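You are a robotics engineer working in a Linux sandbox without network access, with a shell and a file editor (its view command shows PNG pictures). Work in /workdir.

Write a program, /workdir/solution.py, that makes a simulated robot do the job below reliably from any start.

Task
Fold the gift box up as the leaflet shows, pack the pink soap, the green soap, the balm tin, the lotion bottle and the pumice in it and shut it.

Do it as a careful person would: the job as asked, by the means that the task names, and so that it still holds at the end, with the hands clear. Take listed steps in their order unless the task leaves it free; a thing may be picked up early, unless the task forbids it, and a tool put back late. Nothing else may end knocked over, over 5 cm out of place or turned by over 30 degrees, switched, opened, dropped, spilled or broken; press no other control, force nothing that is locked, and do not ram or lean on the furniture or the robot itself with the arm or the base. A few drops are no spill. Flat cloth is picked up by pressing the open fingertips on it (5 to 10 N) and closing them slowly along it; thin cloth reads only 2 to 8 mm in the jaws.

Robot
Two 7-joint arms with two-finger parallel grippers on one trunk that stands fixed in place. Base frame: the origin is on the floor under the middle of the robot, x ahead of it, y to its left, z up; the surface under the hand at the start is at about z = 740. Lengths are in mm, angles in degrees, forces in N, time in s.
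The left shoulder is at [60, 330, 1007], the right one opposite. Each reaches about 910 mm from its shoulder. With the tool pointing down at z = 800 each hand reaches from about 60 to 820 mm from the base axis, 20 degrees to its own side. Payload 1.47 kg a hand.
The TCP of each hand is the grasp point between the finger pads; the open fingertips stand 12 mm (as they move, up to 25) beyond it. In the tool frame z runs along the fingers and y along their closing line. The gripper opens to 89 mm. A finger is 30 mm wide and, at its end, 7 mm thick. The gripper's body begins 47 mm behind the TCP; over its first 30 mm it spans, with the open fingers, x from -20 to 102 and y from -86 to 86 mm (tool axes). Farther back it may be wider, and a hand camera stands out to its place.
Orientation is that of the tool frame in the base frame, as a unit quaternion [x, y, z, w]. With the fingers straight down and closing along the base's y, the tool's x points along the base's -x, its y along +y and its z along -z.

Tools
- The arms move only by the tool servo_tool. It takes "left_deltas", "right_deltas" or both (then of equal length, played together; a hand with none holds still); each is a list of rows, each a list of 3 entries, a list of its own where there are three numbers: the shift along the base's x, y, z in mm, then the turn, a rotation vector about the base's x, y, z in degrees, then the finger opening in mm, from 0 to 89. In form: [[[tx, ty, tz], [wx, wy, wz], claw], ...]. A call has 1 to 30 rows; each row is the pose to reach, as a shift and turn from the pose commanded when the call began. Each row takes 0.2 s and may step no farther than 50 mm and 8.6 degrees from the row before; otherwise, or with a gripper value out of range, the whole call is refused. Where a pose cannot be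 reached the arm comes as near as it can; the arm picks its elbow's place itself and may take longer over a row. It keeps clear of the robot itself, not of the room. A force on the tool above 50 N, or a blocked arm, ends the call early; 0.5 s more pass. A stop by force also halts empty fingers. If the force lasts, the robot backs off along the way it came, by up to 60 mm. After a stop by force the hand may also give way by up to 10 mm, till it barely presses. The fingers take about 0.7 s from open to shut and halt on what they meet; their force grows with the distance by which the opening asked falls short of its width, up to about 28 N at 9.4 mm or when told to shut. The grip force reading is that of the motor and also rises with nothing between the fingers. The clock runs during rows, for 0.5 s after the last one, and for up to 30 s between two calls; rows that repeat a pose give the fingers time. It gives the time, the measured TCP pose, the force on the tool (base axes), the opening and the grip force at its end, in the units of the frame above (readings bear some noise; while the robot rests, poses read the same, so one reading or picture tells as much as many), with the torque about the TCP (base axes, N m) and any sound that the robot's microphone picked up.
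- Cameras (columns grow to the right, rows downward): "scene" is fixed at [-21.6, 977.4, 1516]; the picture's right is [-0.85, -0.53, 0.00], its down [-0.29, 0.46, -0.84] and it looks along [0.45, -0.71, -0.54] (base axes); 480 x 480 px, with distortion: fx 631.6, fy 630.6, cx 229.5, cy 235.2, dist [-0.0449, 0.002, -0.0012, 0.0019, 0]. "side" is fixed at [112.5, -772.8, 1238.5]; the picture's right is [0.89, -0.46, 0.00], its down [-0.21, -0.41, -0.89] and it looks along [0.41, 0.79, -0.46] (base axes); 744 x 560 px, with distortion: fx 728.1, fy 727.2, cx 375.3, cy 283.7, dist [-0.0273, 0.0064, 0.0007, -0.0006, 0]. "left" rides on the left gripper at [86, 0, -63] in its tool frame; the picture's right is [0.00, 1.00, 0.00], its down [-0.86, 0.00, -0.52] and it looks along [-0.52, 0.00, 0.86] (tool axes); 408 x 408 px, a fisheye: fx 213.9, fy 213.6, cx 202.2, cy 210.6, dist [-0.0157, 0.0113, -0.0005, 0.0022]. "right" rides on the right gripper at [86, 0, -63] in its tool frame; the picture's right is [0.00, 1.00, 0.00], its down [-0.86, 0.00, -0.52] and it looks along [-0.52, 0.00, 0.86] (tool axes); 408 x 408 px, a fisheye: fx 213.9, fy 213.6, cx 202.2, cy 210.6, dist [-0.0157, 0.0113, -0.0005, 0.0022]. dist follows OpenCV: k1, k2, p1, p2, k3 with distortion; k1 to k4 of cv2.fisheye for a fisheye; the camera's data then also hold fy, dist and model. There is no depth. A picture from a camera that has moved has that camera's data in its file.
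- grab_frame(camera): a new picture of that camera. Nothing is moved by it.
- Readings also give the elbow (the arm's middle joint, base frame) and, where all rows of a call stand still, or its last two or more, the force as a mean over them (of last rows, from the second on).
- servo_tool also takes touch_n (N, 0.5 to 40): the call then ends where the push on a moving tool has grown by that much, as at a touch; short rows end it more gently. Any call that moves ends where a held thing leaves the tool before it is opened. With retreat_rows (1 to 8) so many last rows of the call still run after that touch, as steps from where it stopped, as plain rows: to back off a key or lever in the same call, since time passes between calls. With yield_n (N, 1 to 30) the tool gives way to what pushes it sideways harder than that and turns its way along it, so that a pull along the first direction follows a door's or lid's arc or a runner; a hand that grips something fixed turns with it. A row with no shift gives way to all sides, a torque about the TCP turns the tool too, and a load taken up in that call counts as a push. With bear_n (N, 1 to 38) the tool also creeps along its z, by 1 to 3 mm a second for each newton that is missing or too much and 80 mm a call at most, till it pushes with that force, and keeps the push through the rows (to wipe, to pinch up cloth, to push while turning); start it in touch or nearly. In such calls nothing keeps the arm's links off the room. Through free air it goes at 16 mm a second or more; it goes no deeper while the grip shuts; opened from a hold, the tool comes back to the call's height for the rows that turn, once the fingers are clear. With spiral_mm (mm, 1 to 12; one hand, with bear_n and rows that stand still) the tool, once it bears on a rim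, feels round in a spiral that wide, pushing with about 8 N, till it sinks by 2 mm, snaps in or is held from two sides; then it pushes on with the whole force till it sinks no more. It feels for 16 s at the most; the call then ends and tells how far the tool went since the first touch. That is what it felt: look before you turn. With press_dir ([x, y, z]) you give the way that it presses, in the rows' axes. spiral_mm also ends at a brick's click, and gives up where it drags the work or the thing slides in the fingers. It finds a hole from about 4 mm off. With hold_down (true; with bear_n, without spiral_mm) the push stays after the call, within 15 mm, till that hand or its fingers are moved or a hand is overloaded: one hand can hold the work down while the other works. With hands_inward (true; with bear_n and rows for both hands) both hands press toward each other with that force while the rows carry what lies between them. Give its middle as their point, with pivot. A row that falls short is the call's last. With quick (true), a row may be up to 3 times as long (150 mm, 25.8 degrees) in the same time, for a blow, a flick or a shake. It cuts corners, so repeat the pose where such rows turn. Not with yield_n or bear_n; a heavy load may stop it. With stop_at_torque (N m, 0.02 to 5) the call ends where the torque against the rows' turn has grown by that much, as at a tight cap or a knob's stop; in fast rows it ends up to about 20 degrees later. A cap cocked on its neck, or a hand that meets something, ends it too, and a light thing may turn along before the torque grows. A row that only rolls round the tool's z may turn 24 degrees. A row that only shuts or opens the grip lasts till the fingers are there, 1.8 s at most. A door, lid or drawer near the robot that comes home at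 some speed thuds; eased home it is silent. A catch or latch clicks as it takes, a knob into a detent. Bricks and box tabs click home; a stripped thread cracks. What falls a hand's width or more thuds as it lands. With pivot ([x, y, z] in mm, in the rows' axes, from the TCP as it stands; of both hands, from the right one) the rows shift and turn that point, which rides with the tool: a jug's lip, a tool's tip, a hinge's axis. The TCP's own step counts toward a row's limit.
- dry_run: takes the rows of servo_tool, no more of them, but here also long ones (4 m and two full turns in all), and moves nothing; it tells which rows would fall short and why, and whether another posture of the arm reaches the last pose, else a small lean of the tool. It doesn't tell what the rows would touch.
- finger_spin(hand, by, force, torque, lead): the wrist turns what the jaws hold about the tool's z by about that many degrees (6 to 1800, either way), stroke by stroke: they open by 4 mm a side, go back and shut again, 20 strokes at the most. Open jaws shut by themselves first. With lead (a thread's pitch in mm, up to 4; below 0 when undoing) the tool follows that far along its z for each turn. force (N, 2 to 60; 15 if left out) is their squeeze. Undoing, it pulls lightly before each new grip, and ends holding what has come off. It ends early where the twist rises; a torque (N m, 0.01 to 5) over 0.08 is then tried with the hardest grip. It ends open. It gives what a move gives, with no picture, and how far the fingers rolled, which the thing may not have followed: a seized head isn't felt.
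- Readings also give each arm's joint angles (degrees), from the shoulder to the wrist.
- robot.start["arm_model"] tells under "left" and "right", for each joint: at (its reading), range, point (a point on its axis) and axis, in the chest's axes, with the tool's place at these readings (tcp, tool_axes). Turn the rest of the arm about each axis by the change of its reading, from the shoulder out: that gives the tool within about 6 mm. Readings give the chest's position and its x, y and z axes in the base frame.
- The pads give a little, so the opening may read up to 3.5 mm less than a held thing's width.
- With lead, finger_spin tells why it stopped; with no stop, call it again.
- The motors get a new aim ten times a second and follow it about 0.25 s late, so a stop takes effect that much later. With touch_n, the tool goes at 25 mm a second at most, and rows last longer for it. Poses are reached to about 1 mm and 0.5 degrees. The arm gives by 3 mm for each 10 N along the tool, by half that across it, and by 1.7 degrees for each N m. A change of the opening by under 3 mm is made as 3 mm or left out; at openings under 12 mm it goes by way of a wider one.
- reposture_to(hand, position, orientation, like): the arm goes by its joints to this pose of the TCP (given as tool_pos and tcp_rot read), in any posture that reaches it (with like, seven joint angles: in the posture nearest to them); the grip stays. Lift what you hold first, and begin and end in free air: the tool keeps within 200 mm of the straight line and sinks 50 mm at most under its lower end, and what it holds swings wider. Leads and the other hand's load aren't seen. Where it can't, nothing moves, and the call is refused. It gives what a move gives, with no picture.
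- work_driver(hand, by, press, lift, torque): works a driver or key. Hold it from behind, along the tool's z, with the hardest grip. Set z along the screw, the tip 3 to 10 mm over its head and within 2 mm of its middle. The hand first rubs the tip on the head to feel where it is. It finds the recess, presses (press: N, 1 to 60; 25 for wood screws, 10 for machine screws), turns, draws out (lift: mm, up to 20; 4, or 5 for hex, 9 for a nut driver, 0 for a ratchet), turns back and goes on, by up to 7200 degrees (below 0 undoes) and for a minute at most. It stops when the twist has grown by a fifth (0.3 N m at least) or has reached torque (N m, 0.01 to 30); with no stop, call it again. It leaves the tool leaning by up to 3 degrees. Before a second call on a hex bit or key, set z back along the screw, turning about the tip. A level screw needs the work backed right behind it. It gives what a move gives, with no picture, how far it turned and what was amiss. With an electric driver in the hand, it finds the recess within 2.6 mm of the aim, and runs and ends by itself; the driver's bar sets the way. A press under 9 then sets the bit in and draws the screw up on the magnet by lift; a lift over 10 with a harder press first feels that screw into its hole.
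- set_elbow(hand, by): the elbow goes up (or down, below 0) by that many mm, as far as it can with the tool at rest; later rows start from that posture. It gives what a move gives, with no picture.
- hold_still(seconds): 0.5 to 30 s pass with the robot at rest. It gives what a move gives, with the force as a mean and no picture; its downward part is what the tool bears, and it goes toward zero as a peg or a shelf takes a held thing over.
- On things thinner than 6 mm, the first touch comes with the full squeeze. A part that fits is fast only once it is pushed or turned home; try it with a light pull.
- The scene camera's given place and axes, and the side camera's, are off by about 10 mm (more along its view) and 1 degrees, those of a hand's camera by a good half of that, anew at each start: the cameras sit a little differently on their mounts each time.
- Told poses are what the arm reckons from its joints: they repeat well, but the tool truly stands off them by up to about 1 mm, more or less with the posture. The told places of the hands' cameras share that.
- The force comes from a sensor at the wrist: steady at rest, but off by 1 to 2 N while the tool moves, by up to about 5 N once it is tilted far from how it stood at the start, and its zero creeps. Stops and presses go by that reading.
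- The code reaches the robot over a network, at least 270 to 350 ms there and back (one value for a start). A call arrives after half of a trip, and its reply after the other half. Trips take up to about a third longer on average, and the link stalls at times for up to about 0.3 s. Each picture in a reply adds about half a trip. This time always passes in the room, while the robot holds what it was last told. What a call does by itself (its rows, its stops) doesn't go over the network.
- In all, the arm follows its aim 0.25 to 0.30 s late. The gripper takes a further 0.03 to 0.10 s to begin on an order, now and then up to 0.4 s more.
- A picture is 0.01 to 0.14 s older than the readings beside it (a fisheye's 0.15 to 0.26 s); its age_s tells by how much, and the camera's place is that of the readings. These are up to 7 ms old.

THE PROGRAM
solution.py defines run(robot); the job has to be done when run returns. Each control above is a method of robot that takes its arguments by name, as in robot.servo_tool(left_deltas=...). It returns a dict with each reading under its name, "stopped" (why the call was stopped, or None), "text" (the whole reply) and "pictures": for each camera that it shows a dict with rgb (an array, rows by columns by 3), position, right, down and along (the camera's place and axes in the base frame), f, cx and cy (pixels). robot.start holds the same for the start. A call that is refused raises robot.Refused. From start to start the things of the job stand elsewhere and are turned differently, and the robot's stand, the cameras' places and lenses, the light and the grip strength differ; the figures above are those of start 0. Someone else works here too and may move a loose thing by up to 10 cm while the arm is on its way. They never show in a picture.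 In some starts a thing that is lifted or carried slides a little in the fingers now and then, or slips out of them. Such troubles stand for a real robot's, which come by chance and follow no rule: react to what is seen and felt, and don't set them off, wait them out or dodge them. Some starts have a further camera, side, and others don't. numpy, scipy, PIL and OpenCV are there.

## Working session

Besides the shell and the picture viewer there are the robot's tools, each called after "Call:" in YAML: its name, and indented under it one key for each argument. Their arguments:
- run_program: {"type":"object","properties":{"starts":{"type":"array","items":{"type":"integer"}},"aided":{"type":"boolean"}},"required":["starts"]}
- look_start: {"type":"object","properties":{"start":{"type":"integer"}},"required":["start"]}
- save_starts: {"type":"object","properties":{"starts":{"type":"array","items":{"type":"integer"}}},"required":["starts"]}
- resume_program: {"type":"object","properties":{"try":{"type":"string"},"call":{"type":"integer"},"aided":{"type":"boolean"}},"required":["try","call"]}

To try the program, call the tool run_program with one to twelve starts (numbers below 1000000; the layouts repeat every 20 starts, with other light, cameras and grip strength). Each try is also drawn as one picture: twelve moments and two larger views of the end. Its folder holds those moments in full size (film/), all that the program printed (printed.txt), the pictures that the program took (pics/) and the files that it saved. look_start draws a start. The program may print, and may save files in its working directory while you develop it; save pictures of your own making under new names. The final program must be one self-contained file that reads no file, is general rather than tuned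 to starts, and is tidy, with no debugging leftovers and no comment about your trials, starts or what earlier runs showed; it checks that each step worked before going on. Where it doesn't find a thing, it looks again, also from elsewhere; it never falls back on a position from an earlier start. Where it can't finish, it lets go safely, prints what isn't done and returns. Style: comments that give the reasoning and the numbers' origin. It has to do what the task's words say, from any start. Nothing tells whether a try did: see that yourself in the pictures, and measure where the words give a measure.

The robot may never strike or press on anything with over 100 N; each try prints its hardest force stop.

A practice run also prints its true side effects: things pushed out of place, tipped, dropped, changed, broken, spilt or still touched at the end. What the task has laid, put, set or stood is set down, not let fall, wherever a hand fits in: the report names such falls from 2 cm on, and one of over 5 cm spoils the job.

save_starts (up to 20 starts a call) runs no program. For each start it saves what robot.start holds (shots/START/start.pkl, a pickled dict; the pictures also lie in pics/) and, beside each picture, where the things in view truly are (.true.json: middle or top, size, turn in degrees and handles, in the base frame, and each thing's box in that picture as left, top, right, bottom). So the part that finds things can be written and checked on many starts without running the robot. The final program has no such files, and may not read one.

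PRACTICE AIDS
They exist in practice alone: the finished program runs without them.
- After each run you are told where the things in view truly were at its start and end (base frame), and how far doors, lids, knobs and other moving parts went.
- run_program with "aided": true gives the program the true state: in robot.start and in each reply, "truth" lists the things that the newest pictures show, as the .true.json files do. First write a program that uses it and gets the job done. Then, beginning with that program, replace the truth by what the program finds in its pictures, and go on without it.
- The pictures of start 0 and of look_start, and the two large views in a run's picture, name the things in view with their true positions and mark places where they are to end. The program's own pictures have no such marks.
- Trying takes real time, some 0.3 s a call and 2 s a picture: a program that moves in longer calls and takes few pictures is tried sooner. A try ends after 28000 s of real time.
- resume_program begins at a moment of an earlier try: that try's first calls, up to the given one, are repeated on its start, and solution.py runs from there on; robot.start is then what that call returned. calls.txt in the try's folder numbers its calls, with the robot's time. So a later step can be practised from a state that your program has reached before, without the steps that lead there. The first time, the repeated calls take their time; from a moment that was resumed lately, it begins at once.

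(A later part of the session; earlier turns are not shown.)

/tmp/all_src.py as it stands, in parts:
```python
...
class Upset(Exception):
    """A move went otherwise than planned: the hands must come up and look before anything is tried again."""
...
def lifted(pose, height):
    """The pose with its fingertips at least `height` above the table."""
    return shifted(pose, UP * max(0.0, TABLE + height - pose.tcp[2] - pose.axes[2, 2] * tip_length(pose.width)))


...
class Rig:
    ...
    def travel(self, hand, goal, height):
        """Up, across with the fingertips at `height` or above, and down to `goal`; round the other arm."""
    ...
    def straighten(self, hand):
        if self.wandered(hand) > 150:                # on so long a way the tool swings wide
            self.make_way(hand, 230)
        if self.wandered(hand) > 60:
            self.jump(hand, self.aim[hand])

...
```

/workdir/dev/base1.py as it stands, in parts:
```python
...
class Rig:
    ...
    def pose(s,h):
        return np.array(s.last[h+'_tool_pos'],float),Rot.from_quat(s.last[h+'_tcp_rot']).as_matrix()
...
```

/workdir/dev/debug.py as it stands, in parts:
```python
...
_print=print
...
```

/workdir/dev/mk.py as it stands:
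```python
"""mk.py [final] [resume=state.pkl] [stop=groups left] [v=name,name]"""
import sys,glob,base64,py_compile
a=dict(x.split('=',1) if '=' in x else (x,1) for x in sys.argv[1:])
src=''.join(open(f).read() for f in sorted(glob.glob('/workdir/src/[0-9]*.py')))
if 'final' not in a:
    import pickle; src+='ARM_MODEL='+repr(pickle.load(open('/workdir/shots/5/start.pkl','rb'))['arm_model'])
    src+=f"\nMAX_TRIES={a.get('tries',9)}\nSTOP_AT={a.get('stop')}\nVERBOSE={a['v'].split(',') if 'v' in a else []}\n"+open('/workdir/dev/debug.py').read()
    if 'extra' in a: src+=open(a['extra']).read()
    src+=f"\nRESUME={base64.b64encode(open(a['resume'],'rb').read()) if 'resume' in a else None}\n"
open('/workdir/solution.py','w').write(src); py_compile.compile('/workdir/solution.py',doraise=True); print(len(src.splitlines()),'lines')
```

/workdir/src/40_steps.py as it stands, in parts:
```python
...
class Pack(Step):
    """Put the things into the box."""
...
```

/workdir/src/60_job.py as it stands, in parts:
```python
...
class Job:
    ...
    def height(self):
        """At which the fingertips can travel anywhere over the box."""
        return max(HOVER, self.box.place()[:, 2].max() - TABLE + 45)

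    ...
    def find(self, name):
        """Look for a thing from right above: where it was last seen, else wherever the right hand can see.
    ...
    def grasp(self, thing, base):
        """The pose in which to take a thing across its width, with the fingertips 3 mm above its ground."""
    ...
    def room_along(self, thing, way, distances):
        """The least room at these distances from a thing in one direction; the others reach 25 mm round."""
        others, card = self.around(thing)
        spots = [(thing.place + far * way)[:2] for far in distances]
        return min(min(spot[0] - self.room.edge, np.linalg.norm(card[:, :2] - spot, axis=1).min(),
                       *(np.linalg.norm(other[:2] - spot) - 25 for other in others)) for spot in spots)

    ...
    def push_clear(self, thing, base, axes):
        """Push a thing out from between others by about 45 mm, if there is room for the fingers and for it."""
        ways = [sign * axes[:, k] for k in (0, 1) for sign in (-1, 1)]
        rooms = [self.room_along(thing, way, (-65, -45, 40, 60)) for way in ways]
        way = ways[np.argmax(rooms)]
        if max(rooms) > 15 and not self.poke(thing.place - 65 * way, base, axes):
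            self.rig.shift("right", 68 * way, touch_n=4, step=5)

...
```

```bash
cd /workdir; cat src/40_steps.py
```

```text
# ---------------------------------------------------------------- the steps

HOVER = 115.0       # fingertips this high pass over the walls, and their camera takes in the whole box


class Stance(namedtuple("Stance", "hand x y z camera lean toward width", defaults=(0, 0, 0))):
    """A hand's pose in the box frame: its fingertips' place, its axes as in tool_axes, and its opening."""

    def at(self, box):
        axes = tool_axes(box.yaw + self.camera, self.lean, box.yaw + self.toward)
        return tip_pose(box.at(self.x, self.y, self.z), axes, self.width)


class Step:
    """One fold, or another piece of the job.

    stances:  the poses that it needs room for; the hand looks from above the first
    folds:    the angles at which it leaves its creases
    outcomes: the states, good and bad, that the pictures afterwards have to tell apart
    least:    the angle from which on the crease of the step's name counts as folded
    """

    def __init__(self, name, hand, stances, folds, least):
        self.name, self.hand, self.stances, self.folds, self.least = name, hand, stances, folds, least
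        self.outcomes = [{name: angle} for angle in range(0, 121, 8)]
        self.made = False

    def done(self, box):
        return self.made and box.folds[self.name] >= self.least


class Flap(Step):
    """Lift a panel by its cut edge, with the side of a fingertip, and fold it over to `final`."""

    def __init__(self, name, hand, crease, length, final, rest, least, push=(12, 16), dwell=0, lever=0.72):
        self.crease, self.out, self.length, self.lever = crease, PANELS[name][2], length, lever * length
        self.hand, self.final, self.push, self.dwell = hand, final, push, dwell
        stances = [self.finger(length + 7, 0), self.pressing(min(final, 140)), self.pressing(final)]
        super().__init__(name, hand, stances, {name: rest}, least)

    def finger(self, out, z):
        """The finger with its inner face `out` from the crease."""
        return Stance(self.hand, *(self.crease + (out + HALF_FINGER) * heading(self.out)[:2]), z, self.out)

    def pressing(self, angle):
        """The finger with its lower edge on the outer face of the panel, when that stands at `angle`."""
        return self.finger(self.lever * cosd(angle) + CARD / 2 * sind(angle),
                           self.lever * sind(angle) + CARD / 2 * (1 - cosd(angle)))

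    def raise_edge(self, rig, box):
        """Stand the panel upright, with the finger against its outer face."""
        first = box.folds[self.name] if box.folds[self.name] > 12 else 0
        if first > 65:                               # it stands already, and only has to go farther
            rig.approach(self.hand, self.finger(self.length, self.lever).at(box))
            rig.go(self.hand, self.pressing(90).at(box), step=5)
            return
        for _ in range(3):
            if self.carry_edge(rig, box, first):
                return
            # Off the table, only the fingertip's corner carries the edge, and may lose it or stick on top of it.
            # The panel then rests at 26 to 38 degrees, where the finger gets well below its edge.
            rig.go(self.hand, self.finger(self.length + 7, self.length).at(box), step=10)
            first = 24
        raise Upset(f"the {self.name} does not stay on the finger")

    def feel_table(self, rig, box):
        """Lower the finger beside the edge and return the height at which it touches."""
        for limit in (2, 2, 4):                      # card that rubs on the finger may end the way down early
            rig.go(self.hand, self.finger(self.length + 7, -4).at(box), touch_n=2.5, step=2.5)
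            height = rig.tip(self.hand)[2] - TABLE
            if -2 < height < limit:
                return height
        raise Upset(f"the finger did not meet the table beside the {self.name}")

    def carry_edge(self, rig, box, first):
        """Nothing fits under the card, so friction has to carry its edge: push on it and go along its arc."""
        hand, length, out, along = self.hand, self.length, box.toward(self.out), box.toward(self.out + 90)
        edge, z, zero = length * cosd(first), length * sind(first) - 6, rig.force(hand)
        rig.approach(hand, self.finger(length + 7, max(z, 9)).at(box))
        if not first:
            z = self.feel_table(rig, box) - 0.9          # which presses it on the table with 3 N
        rig.go(hand, self.finger(edge + 6, z).at(box), self.finger(edge - 4, z).at(box), step=2.5)
        for _ in range(0 if first else 4):
            force = rig.force(hand) - zero
            missing = self.push[0] - force @ out + 0.5 * max(0, force[2])     # less the friction on the table
            if missing < 2:
                break
            rig.shift(hand, -out * min(4, missing / 2), step=2)
        # Up to about 50 degrees the edge cannot slide on the finger, and a level push would only jam it.
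        start, angles = rig.aim[hand], [first] + [angle for angle in (4, 10, 18, 30, 45, 62) if angle > first]
        for low, high in zip(angles, angles[1:]):
            rig.go(hand, *[shifted(start, length * (out * (cosd(a) - cosd(first)) + UP * (sind(a) - sind(first))))
                           for a in np.linspace(low, high, 4)[1:]])
            force = rig.force(hand) - zero
            if not first and high < 45 and force @ out < self.push[0] / 4:
                raise Upset(f"the edge of the {self.name} slipped off the finger")
            # Keep up the push, and give way sideways; the arm's stiffness is about 2.5 and 5 N/mm there.
            push = self.push[high >= 10] * cosd(high) if high < 45 else 0
            start = shifted(start, along * np.clip(force @ along / 5, -1, 1)
                            - out * np.clip((push - force @ out) / 2.5, -1.5, 3.5))
        # From here the finger slides down onto the panel's face, which then bears on it with 2 to 4 N.
        stuck = rig.go(hand, self.pressing(90).at(box), touch_n=14, step=5)
        force = rig.force(hand) - zero
        return not stuck and force @ out > 1.2 and force[2] < 8

    def work(self, job):
        rig, box = job.rig, job.box
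        self.raise_edge(rig, box)
        arc = [self.pressing(angle).at(box) for angle in np.linspace(90, self.final, 1 + (self.final - 82) // 8)]
        rig.go(self.hand, *arc, step=7)
        if self.dwell:
            # A crease that is held over sets farther.  It resists with 4 N; 9 N take the panel as far as it goes.
            rig.bear(self.hand, 9, UP * cosd(self.final) - box.toward(self.out) * sind(self.final))
            rig.wait(self.dwell)
        rig.go(self.hand, *arc[::-1], self.finger(self.length + 7, self.lever).at(box), step=15)


class Ear(Step):
    """Sweep an ear of a raised side inward with a fingertip, round its upright crease."""

    def __init__(self, side, end, final, rest, least, dwell=0):
        self.hand, self.end, self.final, self.dwell = side, 1 if end == "back" else -1, final, dwell
        name = f"{side} {end} ear"
        super().__init__(name, side, [self.finger(0, 30), self.finger(80), self.finger(115), self.finger(final)],
                         {name: rest}, least)

    def finger(self, angle, gap=0):
        """On the ear's outer face 34 mm from its crease.  Only the tip may touch, low down, or the side would
        tilt inward and the ear's corner catch in a crease of the floor; so the finger leans out at first."""
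        off, outward = HALF_FINGER + gap, 90 - 90 * SIGN[self.hand]
        x = SIDE_X - 34 * sind(angle) + off * cosd(angle)
        y = self.end * (EAR_Y + 34 * cosd(angle) + off * sind(angle)) + CARD / 2
        z, lean = np.interp(angle, [30, 110], [8, 12]), np.interp(angle, [40, 90], [12, 0])
        return Stance(self.hand, SIGN[self.hand] * x, y, z, outward, lean, outward)

    def work(self, job):
        rig, box = job.rig, job.box
        first = np.clip(box.folds[self.name] - 35, 0, 45)
        rig.approach(self.hand, self.finger(first, 0 if first else 30).at(box))
        # An ear takes about 1 N.
        if rig.go(self.hand, *[self.finger(angle).at(box) for angle in np.linspace(first, self.final, 14)], touch_n=10):
            rig.go(self.hand, self.finger(45, 10).at(box), step=10)
            raise Upset(f"the {self.name} caught on something")
        if self.dwell:
            rig.wait(self.dwell)
        rig.go(self.hand, *[self.finger(angle).at(box) for angle in np.linspace(self.final, 45, 9)], step=10)


class Upright(Step):
    """Folding its ears leaves a side leaning out by 5 degrees more; a push up to upright undoes that."""

    def __init__(self, side):
        self.beside = Stance(side, SIGN[side] * (SIDE_X + HALF_FINGER + 24), 0, 7, 90 - 90 * SIGN[side])
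        super().__init__(side + " side", side, [self.beside], {}, 0)
        self.outcomes = []

    def work(self, job):
        rig, box = job.rig, job.box
        rig.approach(self.hand, self.beside.at(box))
        rig.shift(self.hand, -25 * SIGN[self.hand] * box.X, touch_n=6, step=4)
        rig.go(self.hand, self.beside.at(box), step=10)


class FrontWall(Flap):
    """Stand the front wall up, roll the inner wall over the ears and snap its tabs into the floor."""

    HOLD = Stance("left", 0, 48, CARD, 118, 28, 118), 28
    CREASED = {"wall top": 3, "inner wall": 58}
    LOCKED = {"front wall": 89.5, "wall top": 80.5, "inner wall": 98.5, "left side": 89, "right side": 89,
              "left front ear": 89.6, "right front ear": 89.6}
    # The fingertip's way (Y, z): over the wall, round the inner crease at 32 mm from it, then off the
    # inner wall's edge and after it into the corner.  Each go bends the strip more, which lowers the way
    # over it: the heights are for bends of up to 80 and of 107 degrees.
    OVER = [(-91, 59, 57), (-75, 64, 57), (-55, 71, 57), (-36, 62, 51), (-22, 55, 46)]
    DOWN = [(-22, 42), (-27, 31), (-31, 20), (-35, 10), (-40, 5), (-54, 4.5)]

    def __init__(self):
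        # Of the strip's two inner creases, the one that yields first takes nearly all of a fold.  That has to
        # be the farther one, or the tabs drag on the floor; a hard push along the card picks it out.  The wall
        # is then lifted by the bend that this leaves, since the whole strip would buckle.
        self.inner = Flap("inner wall", "right", (0, INNER_Y), INNER_Y - INNER_EDGE, 135, 58, 40, push=(12, 25))
        super().__init__("front wall", "right", (0, -WALL_Y), -WALL_Y - INNER_Y + 0.4, 90, 89.5, 80, lever=0.62)
        self.ridge = Stance("left", -78, -70, 64, 90, 35, 180)
        self.stances = self.inner.stances + [self.rolling(-22, 55), self.ridge]
        self.folds = self.LOCKED
        self.outcomes = [dict.fromkeys(("front wall", "wall top", "inner wall"), 0), self.LOCKED] + [
            {"front wall": wall, "wall top": top, "inner wall": 57 + 0.4 * top}
            for wall in range(0, 66, 13) for top in (4, 20, 36)]

    @staticmethod
    def rolling(y, z):
        return Stance("right", 25, y, z, -90)       # off the middle, which leaves room for the other hand

    def roll(self, job):
        rig, box = job.rig, job.box
        if box.folds["inner wall"] < self.inner.least:
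            self.inner.work(job)
            box = box.folded(self.CREASED)
        rig.approach("right", self.finger(self.length + 35, 9).at(box))
        self.raise_edge(rig, box)
        bend = box.folds["wall top"] + box.folds["inner wall"]
        rig.go("right", *[self.rolling(y, np.interp(bend, (80, 107), z)).at(box) for y, *z in self.OVER], step=5)
        # It takes up to 20 N.  An ear that has been drawn inward blocks the way, and springs back when let go.
        if rig.go("right", *[self.rolling(*place).at(box) for place in self.DOWN], touch_n=35, step=3):
            raise Upset("the inner wall is blocked")
        if rig.force("right") @ box.Y < 3.5:        # rolled over, it springs against the finger with 7 N or more
            raise Upset("the inner wall got away from the finger")

    def work(self, job):
        rig, box = job.rig, job.box
        rig.heard = ""
        if box.folds["front wall"] < self.least:
            self.roll(job)
        else:                                       # wedged just short of its slots
            rig.go("right", lifted(self.rolling(-25, 5).at(box), job.height()))
            rig.approach("right", self.rolling(-25, 5).at(box))
            rig.go("right", self.rolling(*self.DOWN[-1]).at(box), touch_n=20, step=3)
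        # Only the right finger keeps the wall from springing open, so it stays until the tabs are home.
        for again in (False, True, True):
            if again:
                job.hold(*self.HOLD)
                rig.bear("right", 1, -UP)
            self.snap(rig, box)
            if "click" in rig.heard:
                break
        rig.rise("right", 0)
        rig.shift("right", 25 * box.Y + 10 * UP)
        if "click" not in rig.heard:
            raise Upset("the tabs did not click")

    def snap(self, rig, box):
        """Push the inner wall home, take over the hold with that finger, and press on the ridge with the other."""
        rig.bear("right", 15, -box.Y)
        rig.bear("right", 30, -UP, rows=12, hold_down=True)      # slipping by 1 mm, it would let the tabs miss
        rig.rise("left", 75)
        rig.holder = "right"
        rig.go("left", *[self.ridge._replace(**place).at(box) for place in (
            {"x": -85, "y": 40, "z": 85}, {"x": -85, "z": 85}, {})], step=25)
        rig.shift("left", -14 * UP, touch_n=3, step=3)
        for force in (12, 20, 30, 37):
            if rig.heard.count("click") < 2:
                rig.bear("left", force, -UP)
        rig.rise("left", 85)


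class BackWall(Step):
    """Take the lid by a wing and swing it up with the back wall.  That springs back to about 39 degrees."""

    def __init__(self):
        self.wide = Stance("right", WING_X + 20, 185, 9, 90, 8, 90, 46)
        super().__init__("back wall", "right", [self.wide, self.pinching(45), self.pinching(89)], {"back wall": 39}, 25)

    def pinching(self, angle):
        """The shut jaws on the wing, their tips 16 mm above the table while the back wall lies flat."""
        y, z = self.wide.y - WALL_Y, 16 - CARD / 2
        return Stance("right", WING_X, WALL_Y + y * cosd(angle) - z * sind(angle),
                      CARD / 2 + y * sind(angle) + z * cosd(angle), 90, self.wide.lean - angle, 90)

    def work(self, job):
        rig, box = job.rig, job.box
        rig.approach("right", self.wide.at(box))
        # The outer finger rises with the wing's edge as it pushes that in, since a level push would jam it.
        rig.go("right", self.wide._replace(x=WING_X + 7).at(box),
               self.pinching(0)._replace(width=self.wide.width).at(box), step=3)
        rig.go("right", *[self.pinching(0).at(box)._replace(width=width) for width in (36, 26, 16)])
        rig.grip("right", 0)
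        if not 1 < rig.read("right", "width") < 7:
            rig.grip("right", 70)
            raise Upset("the jaws missed the wing")
        rig.go("right", *[self.pinching(angle).at(box) for angle in np.linspace(0, 89, 20)], step=12)
        rig.wait(8)
        rig.go("right", *[self.pinching(angle).at(box) for angle in np.linspace(89, 45, 7)], step=12)
        free = shifted(rig.aim["right"], 8 * box.X)._replace(width=70)
        rig.go("right", free, free, free, free)
        rig.shift("right", -70 * free.axes[:, 2])


class Pack(Step):
    """Put the things into the box."""

    # Three in front and two behind, clear of where the wings and the flap will come down.  Each row fills from
    # its far end, so that a thing which slips out on its way in lands on the bare floor.
    SLOTS = {name: Stance("right", x, y, CARD + 1, camera) for name, x, y, camera in (
        ("pink soap", -55, -23, -90), ("green soap", 0, -23, -90), ("balm tin", -48, 35, -90),
        ("lotion bottle", 34, 35, 180), ("pumice", 55, -21, -90))}
    OVER_WALL = 72.0        # the walls are 51 high, and a thing may slide down in the jaws

    def __init__(self):
        super().__init__("packing", "right", list(self.SLOTS.values()), {}, 0)
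        self.outcomes = []

    def done(self, box):
        return self.made

    def work(self, job):
        tries = dict.fromkeys(self.SLOTS, 0)
        while True:
            inside = job.look_inside()
            # One that has come to lie elsewhere in the box is set right, unless that has failed already.
            missing = [name for name, slot in self.SLOTS.items() if name not in inside
                       or tries[name] < 4 and np.linalg.norm(inside[name][:2] - slot[1:3]) > 15]
            if not missing:
                return
            name = min(missing, key=lambda name: tries[name] // 2)       # the others may be what is in its way
            tries[name] += 1
            if tries[name] > 8:
                raise Failed(f"the {name} could not be put into the box")
            try:
                self.put(job, name, self.take(job, name, wary=tries[name] < 3), stack=tries[name] > 4)
            except Upset as upset:
                print("trying again:", upset)
                job.let_go()

    @staticmethod
    def take(job, name, wary):
        """Returns the pose in which the thing was taken."""
        rig, width = job.rig, LOOKS[name][1]
        thing, base = job.find(name)
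        pose = job.grasp(thing, base)
        rig.straighten("right")
        if thing.on_edge:
            job.tip_over(thing, base, pose.axes)
            raise Upset(f"the {name} stood on its edge")
        rig.travel("right", lifted(pose, max(base + 45, 54)), job.height())
        if wary:                                     # someone may have moved it meanwhile
            close = find_things(job.look("right"), thing.place, 40, base).get(name)
            if not close or np.linalg.norm(close.place - thing.place) > 9:
                raise Upset(f"the {name} is no longer where it was seen")
        if rig.go("right", pose, touch_n=5, step=5) and rig.tip("right")[2] > TABLE + base + 12:
            job.push_clear(thing, base, pose.axes)
            raise Upset(f"the fingers met something beside the {name}")
        rig.grip("right", width - 10)                # which gives the full squeeze
        if abs(rig.read("right", "width") - width) > 4:
            rig.grip("right", pose.width)
            raise Upset(f"the jaws missed the {name}")
        job.load = name
        return rig.aim["right"]

    def put(self, job, name, taken, stack):
        rig, box = job.rig, job.box
        slot = self.SLOTS[name]._replace(width=taken.width)
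        way = [lifted(slot.at(box), self.OVER_WALL)]
        if (abs(box.local(taken.tcp)[:2]) > [SIDE_X, WALL_Y]).any():
            # Low, so that it falls little should it slip out: to beside the box first, then over the wall.
            beside, low = slot._replace(x=SIDE_X + 75).at(box), BOARD_HEIGHT + THING_HEIGHT + 16
            way = [lifted(taken, low), lifted(beside, low), lifted(beside, self.OVER_WALL)] + way
        else:
            way = [lifted(taken, self.OVER_WALL)] + way
        if min(Arm("right", pose).distance(box.place()) for pose in rig.rows("right", way[:2])) < 3:
            way = [lifted(taken, job.height()), lifted(way[-1], job.height()), way[-1]]
        rig.go("right", way[0], step=15)
        rig.go("right", *way[1:], step=25)
        rig.go("right", shifted(slot.at(box), -3 * UP), touch_n=3, step=3)
        # Had it slid in the jaws, it may have come down on a wall or on another thing; there is room for the latter.
        if rig.tip("right")[2] > TABLE + (28 if stack else 17) and rig.holds("right"):
            rig.go("right", *way[::-1], lifted(taken, taken.tcp[2] - TABLE), step=25)
            raise Upset(f"the {name} did not go down into its place")
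        job.release()


class Shut(Step):
    """Squeeze the wings in from both sides, lead the lid down by them, and press it home."""

    def __init__(self):
        ends = [self.squeezing(hand, *angles, x=x) for hand in HANDS[::-1]
                for angles, x in (((39, 0), 136), ((70, 20), 91), ((90, 69), 125))]
        super().__init__("lid", "right", ends + [self.pressing(91)], {
            "back wall": 90, "lid": 90, "left wing": 88, "right wing": 88}, 80)
        self.outcomes = [{"back wall": wall, "lid": lid} for wall in range(30, 91, 10) for lid in range(0, 91, 10)]
        self.outcomes += [{**self.folds, side + " wing": 44} for side in HANDS]      # shut, with that wing outside

    def done(self, box):
        return super().done(box) and min(box.folds[side + " wing"] for side in HANDS) > 70

    @staticmethod
    def squeezing(hand, wall, lid, x, above=26.0, drift=0.0):
        """A fingertip's inner edge at `x`, on the wing 100 mm from the lid's crease and `above` its face."""
        height = LID_Y - WALL_Y
        y = WALL_Y + height * cosd(wall) + 100 * cosd(wall + lid) - above * sind(wall + lid) - drift
        z = CARD / 2 + height * sind(wall) + 100 * sind(wall + lid) + above * cosd(wall + lid)
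        outward = 90 - 90 * SIGN[hand]
        # Leaning out by 8 degrees, only the tip touches, and the lid can turn about it.
        return Stance(hand, SIGN[hand] * (x + HALF_FINGER * cosd(8)), y, z - HALF_FINGER * sind(8), outward, 8, outward)

    @staticmethod
    def pressing(lid):
        """A finger on top of the lid, 116 mm from its crease, with the back wall upright."""
        return Stance("left", -10, WALL_Y - 116 * sind(lid) + HALF_FINGER + CARD / 2 * cosd(lid),
                      50 + 116 * cosd(lid) + CARD / 2 * sind(lid), 90)

    def lead_down(self, job):
        rig, box = job.rig, job.box
        wall, lid = box.folds["back wall"], box.folds["lid"]

        def both(places):
            rig.play({hand: [self.squeezing(hand, *place).at(box) for place in places] for hand in HANDS}, step=9)

        for hand in HANDS:
            beside = self.squeezing(hand, wall, lid, 136, 12).at(box)
            rig.travel(hand, lifted(beside, job.height() + 10), job.height())
            rig.elbow_out(hand)
            rig.approach(hand, beside)
        # In along the arc of the wings' edges, to 1 mm past upright.
        both([(wall, lid, WING_X + 39 * cosd(angle), 26 + 39 * (sind(angle) - 1)) for angle in (40, 50, 60, 70, 80, 88)]
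             + [(wall, lid, WING_X - 1)])
        # The lid's crease is bent along with the wall's: with a straight lid, the wall's spring would drag the box.
        bent = max(lid, 34)
        both([(*angles, WING_X - 1) for angles in np.linspace((wall, lid), (90, bent), 22)])
        # Drawing forward all the while keeps the wall upright, so that the wings clear the ears; the box slides along.
        draw = 20
        both([(90, angle, WING_X - 2, 26, draw * share ** 0.5)
              for angle, share in np.linspace((bent, 0), (69, 1), 17)])
        both([(90, 69, x, 26, draw) for x in (97, 125)])      # the lid lags by 7 degrees; its wings are in from 55
        job.box = box.moved(*box.at(0, -draw)[:2], box.yaw).folded({**self.folds, "lid": 62})

    def work(self, job):
        rig = job.rig
        if job.box.folds["lid"] < 50:
            self.lead_down(job)
            job.inspect([self])
            if job.box.folds["lid"] < 50 or job.box.folds["back wall"] < 78:
                raise Upset("the wings did not go in")
        box = job.box
        rig.travel("left", self.pressing(42).at(box), job.height())
        rig.go("left", *[self.pressing(angle).at(box) for angle in np.linspace(42, 91, 12)], touch_n=12, step=6)
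        if rig.tip("left")[2] > TABLE + 54:
            raise Upset("the lid does not go home")


class Group(namedtuple("Group", "holder force steps")):
    """Steps that are done under one hold: the holding finger's stance and how hard it presses."""


def side_step(side, hand):
    # A side goes over until its ears meet the floor, at 137 degrees, and then stays at 83.  Leaning out
    # more, it would lift its ears above the front wall.
    return Flap(side + " side", hand, (SIGN[side] * SIDE_X, 0), SIDE_LENGTH, 140, 83, 70, dwell=8)


def floor_hold(hand, side, y=0, swing=0):
    """On the floor and leaning away from the side that is worked on."""
    away = 90 + 90 * SIGN[side] + swing
    return Stance(hand, -SIGN[side] * 30, y, CARD, away, 20, away)


def first_sides():
    """The flat blank cannot be slid, so one side has to be raised wherever it lies: all the ways to do that."""
    return [Group(floor_hold(OTHER[hand], side, y, swing), 28, [side_step(side, hand)])
            for swing in (0, 40, -40, 80, -80) for y in (0, 35, -35) for side in HANDS for hand in (side, OTHER[side])]


def later_groups(first):
    """The rest of the leaflet's steps, after the side named `first` is up."""
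    second = OTHER[first]

    def ears(side):
        return [Ear(side, end, 155, 80, 55) for end in ("front", "back")] + [Upright(side)]

    def wing(side):
        # A wing has to stay springy, as the lid is led by it: folded no farther than upright, it rests at 44.
        # The back ear is folded again now that the side stands firm, or the lid's wing would land on it.
        return [Flap(side + " wing", side, (SIGN[side] * WING_X, 205), WING_LENGTH - 1, 90, 44, 28, push=(11, 15)),
                Ear(side, "back", 160, 92, 55, dwell=2)]

    # The flap has to rest past upright to find its way in behind the front wall.
    flap = Flap("flap", "left", (0, FLAP_Y), FLAP_LENGTH + 0.5, 172, 102, 80, push=(13, 18), dwell=8)
    return [
        Group(floor_hold(first, second), 28, [side_step(second, second)] + ears(second)),
        Group(floor_hold(second, first), 24, ears(first)),
        Group(*FrontWall.HOLD, [FrontWall()]),
        Group(Stance("right", 40, 172, CARD, -40, 30, -22), 34, [flap] + wing("left")),
        Group(Stance("left", -20, 190, CARD, 180, 25, 180), 30, wing("right")),
        Group(floor_hold("left", "right", -10), 18, [BackWall()]),
        Group(None, 0, [Pack()]),
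        Group(None, 0, [Shut()])]
```

```bash
cd /workdir; cat > dev/x7.py <<'EOF'

_take=Pack.take
ONCE=['pink soap','lotion bottle']
def take(job,name,wary):
    if name in ONCE:
        ONCE.remove(name)
        thing,base=job.find(name); pose=job.grasp(thing,base); job.rig.straighten('right')
        ways=[s*pose.axes[:,k] for k in (0,1) for s in (-1,1)]
        _print('rooms',[job.room_along(thing,w,(-65,-45,40,60)) for w in ways], thing.place)
        job.rig.travel("right", lifted(pose, max(base + 45, 54)), job.height())
        job.push_clear(thing,base,pose.axes)
        raise Upset('test push')
    return _take(job,name,wary)
Pack.take=staticmethod(take)
EOF
python3 dev/mk.py v=all tries=4 resume=runs/067_start37/state_386.pkl extra=dev/x7.py
```

```text
1818 lines
```

Call:
resume_program:
  try: "067_start37"
  call: 386
  aided: true

```text
start 37: the program ran to its end; ended at 1189 s after 161 calls; force stops 0; side effects: none; picture: runs/074_start37/film.png
truly, at the start (base frame, mm): gift box middle [427.0, 86.0, 741.0], turned -62.0 degrees; pink soap middle [407.0, -176.0, 759.0], turned -109.0 degrees; gift box inside top [428.0, 87.0, 743.0], turned -62.0 degrees; green soap middle [443.0, -316.0, 759.0], turned -109.0 degrees; balm tin middle [363.0, -288.0, 758.0], turned -109.0 degrees; lotion bottle middle [481.0, -207.0, 759.0], turned -109.0 degrees; pumice middle [555.0, -238.0, 759.0], turned -109.0 degrees; gift box right side middle [483.0, -20.0, 741.0], turned to 0.0 degrees (shut 90.0, open 0.0); gift box back wall middle [514.0, 132.0, 741.0], turned to -0.0 degrees (shut 90.0, open 0.0); gift box right back ear middle [569.0, 26.0, 741.0], turned to 0.0 degrees (shut 90.0, open 0.0); gift box front wall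 middle [340.0, 40.0, 741.0], turned to -0.0 degrees (shut 90.0, open 0.0); gift box right front ear middle [395.0, -67.0, 741.0], turned to -0.0 degrees (shut 90.0, open 0.0); gift box wall top middle [316.0, 28.0, 741.0], turned to -0.0 degrees (shut 90.0, open 0.0); gift box fittings board middle [469.0, -272.0, 744.0], turned -109.0 degrees; gift box inner wall middle [292.0, 15.0, 741.0], turned to -0.0 degrees (shut 90.0, open 0.0); gift box left side middle [370.0, 193.0, 741.0], turned to 0.0 degrees (shut 90.0, open 0.0)
truly, at the end (base frame, mm): gift box middle [365.0, 139.0, 741.0], turned -87.0 degrees; pink soap middle [337.0, 199.0, 753.0], turned 2.0 degrees; green soap middle [340.0, 143.0, 753.0], turned 2.0 degrees; balm tin middle [397.0, 194.0, 752.0], turned -2.0 degrees; lotion bottle middle [399.0, 101.0, 753.0], turned -88.0 degrees; pumice middle [343.0, 88.0, 753.0], turned 3.0 degrees; gift box right lid wing middle [370.0, 47.0, 770.0], turned to 87.7 degrees (shut 90.0, open 0.0); gift box left lid wing middle [362.0, 232.0, 770.0], turned to 87.7 degrees (shut 90.0, open 0.0); gift box right side middle [369.0, 43.0, 766.0], turned to 89.3 degrees (shut 90.0, open 0.0); gift box left side middle [360.0, 236.0, 766.0], turned to 89.2 degrees (shut 90.0, open 0.0); gift box left back ear middle [431.0, 212.0, 766.0], turned to 93.5 degrees (shut 90.0, open 0.0); gift box right back ear middle [437.0, 72.0, 766.0], turned to 93.8 degrees (shut 90.0, open 0.0); gift box lid middle [369.0, 139.0, 789.0], turned to 90.2 degrees (shut 90.0, open 0.0); gift box back wall middle [438.0, 143.0, 766.0], turned to 90.6 degrees (shut 90.0, open 0.0); gift box wall top middle [294.0, 136.0, 790.0], turned to 80.7 degrees (shut 90.0, open 0.0); gift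 box lid flap middle [304.0, 137.0, 768.0], turned to 101.3 degrees (shut 90.0, open 0.0)
truly, parts that move: gift box right side turns from 90 (shut) to 0 (open) degrees: 0 at the start, 0 to 89.3 on the way, 89.3 at the end; gift box back wall turns from 90 (shut) to 0 (open) degrees: -0 at the start, -0 to 90.7 on the way, 90.6 at the end; gift box right back ear turns from 90 (shut) to 0 (open) degrees: 0 at the start, 0 to 94.1 on the way, 93.8 at the end; gift box front wall turns from 90 (shut) to 0 (open) degrees: -0 at the start, -0 to 89.5 on the way, 89.5 at the end; gift box right front ear turns from 90 (shut) to 0 (open) degrees: -0 at the start, -0 to 89.6 on the way, 89.6 at the end; gift box wall top turns from 90 (shut) to 0 (open) degrees: -0 at the start, -0 to 80.8 on the way, 80.7 at the end; gift box inner wall turns from 90 (shut) to 0 (open) degrees: -0 at the start, -0 to 98.3 on the way, 98.3 at the end; gift box left side turns from 90 (shut) to 0 (open) degrees: 0 at the start, 0 to 89.2 on the way, 89.2 at the end
rooms [np.float64(34.5988605938138), np.float64(29.614424523999027), np.float64(-11.220854010095039), np.float64(-6.3841705684209735)] [ 407.  -175.1  768. ]
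[397] trying again: test push
rooms [np.float64(58.82033885336634), np.float64(60.5932188095517), np.float64(-6.128677144827911), np.float64(-2.134890678574372)] [ 483.6 -199.1  768. ]
[465] trying again: test push
```

```bash
cd /workdir; grep -n "test push" -B8 -A6 runs/074_start37/log.txt | cut -c1-220 | head -60; python3 dev/mk.py final; cp solution.py dev/solution_final_a.py
```

```text
9-[391 848s]        r tip [385.9 -13.  188.8] F [-0.3 -0.4 -0.5] w 88.8 e45  lw=43 rw=52 lbe=93 rbe=94 fl=103 bw=41
10-[392 850s]        r tip [385.5 -12.8 188.8] F [-0.5 -0.4 -0.5] w 88.8 e44  lw=43 rw=52 lbe=93 rbe=94 fl=103 bw=41
11-[393 850s]    found pink soap score 0.95 base 9.0 [ 407.  -175.1] 70 [ 407. -176.  759.] -109.0 0
12-[394 854s]        r tip [314.9  -5.5  53.7] F [-0.3  0.  -0.6] w 61.6 e1  lw=43 rw=52 lbe=93 rbe=94 fl=103 bw=41
13-[395 858s]        r tip [255.6  22.   61.9] F [-0.4 -0.1 -0.5] w 0.0 e4  lw=43 rw=52 lbe=93 rbe=94 fl=103 bw=41
14-[396 862s]        r tip [255.5  21.5  20.2] F [-0.4 -0.4 -0.5] w 0.0 e12 ['touch_n'] lw=43 rw=52 lbe=93 rbe=94 fl=103 bw=41
15-[397 865s]        r tip [317.8  -7.   20.4] F [-0.4 -0.3 -0.5] w 0.0 e5 ['touch_n'] lw=43 rw=52 lbe=93 rbe=94 fl=103 bw=41
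16-[397 865s]    nudged pink soap False r tip [317.8  -7.   20.4] F [-0.4 -0.3 -0.5] w 0.0 e5
17:trying again: test push
18-[397 865s]   at upset l tip [-122.7   55.1  196.2] F [ 0.1 -0.7 -0.1] w 0.0 e0 | r tip [317.8  -7.   20.4] F [-0.4 -0.3 -0.5] w 0.0 e5
19-[398 870s]        r tip [ 19.6  30.7 139.7] F [-0.5 -0.2 -0.4] w 88.8 e1  lw=43 rw=52 lbe=93 rbe=94 fl=103 bw=41
20-[399 871s]        r tip [ 19.9  30.2 139.6] F [-0.4 -0.3 -0.5] w 88.8 e1  lw=43 rw=52 lbe=93 rbe=94 fl=103 bw=41
21-[400 871s]   see1 117/152 box [385.1 142.6] -85.3 err [-4.8 -2.5] -0.3 bw=41/41 fl=107/103 lbe=88/93 lw=42/43 rbe=96/94 rw=43/52
22-[400 871s]    inside {} {}
23-[401 876s]        r tip [387.8 -10.8 189.1] F [-0.6 -0.1 -0.4] w 88.8 e28  lw=43 rw=52 lbe=93 rbe=94 fl=103 bw=41
--
81-[459 999s]        r tip [411.3  31.8 187.1] F [-1.1 -0.2 -0.7] w 88.8 e2  lw=43 rw=52 lbe=93 rbe=94 fl=103 bw=40
82-[460 1000s]        r tip [411.   31.8 187. ] F [-1.1 -0.2 -0.7] w 88.8 e2  lw=43 rw=52 lbe=93 rbe=94 fl=103 bw=40
83-[461 1000s]    found lotion bottle score 0.94 base 9.0 [ 483.6 -199.1] 70 [ 481. -207.  759.] -109.0 0
84-[462 1004s]        r tip [352.9  73.3  53.6] F [-0.8 -0.2 -0.5] w 55.6 e3  lw=43 rw=52 lbe=93 rbe=94 fl=103 bw=40
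85-[463 1008s]        r tip [412.5  47.   61.9] F [-1.  -0.3 -0.5] w 0.0 e2  lw=43 rw=52 lbe=93 rbe=94 fl=103 bw=40
86-[464 1011s]        r tip [412.5  47.2  20. ] F [-0.9 -0.1 -0.5] w 0.0 e1 ['touch_n'] lw=43 rw=52 lbe=93 rbe=94 fl=103 bw=40
87-[465 1015s]        r tip [349.4  74.9  19.9] F [-0.5 -0.3 -0.6] w 0.0 e4 ['touch_n'] lw=43 rw=52 lbe=93 rbe=94 fl=103 bw=40
88-[465 1015s]    nudged lotion bottle False r tip [349.4  74.9  19.9] F [-0.5 -0.3 -0.6] w 0.0 e4
89:trying again: test push
90-[465 1015s]   at upset l tip [-371.2   24.   230.1] F [-0.1 -0.1 -0.1] w 0.0 e26 | r tip [349.4  74.9  19.9] F [-0.5 -0.3 -0.6] w 0.0 e4
91-[466 1020s]        r tip [ 20.7  29.7 140.1] F [-1.1 -0.  -0.7] w 88.8 e29  lw=43 rw=52 lbe=93 rbe=94 fl=103 bw=40
92-[467 1021s]        r tip [ 20.5  29.3 140.3] F [-1.  -0.  -0.5] w 88.8 e28  lw=43 rw=52 lbe=93 rbe=94 fl=103 bw=40
93-[468 1021s]   see1 119/154 box [384.2 147.6] -85.7 err [-4.8 -2.5] -0.7 bw=40/40 fl=107/103 lbe=88/93 lw=42/43 rbe=96/94 rw=43/52
94-[468 1021s]    inside {'gre': [-1.0, -24.0], 'bal': [-50.0, 34.0], 'pin': [-58.0, -24.0]} {'pin': ([-56.0, -23.0, 13.0], 90), 'gre': ([-0.0, -22.0, 13.0], 90), 'bal': ([-49.0, 37.0, 12.0], 86)}
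95-[469 1026s]        r tip [411.6  34.  186.3] F [-0.9 -0.  -0.7] w 88.8 e2  lw=43 rw=52 lbe=93 rbe=94 fl=103 bw=40
1698 lines
```

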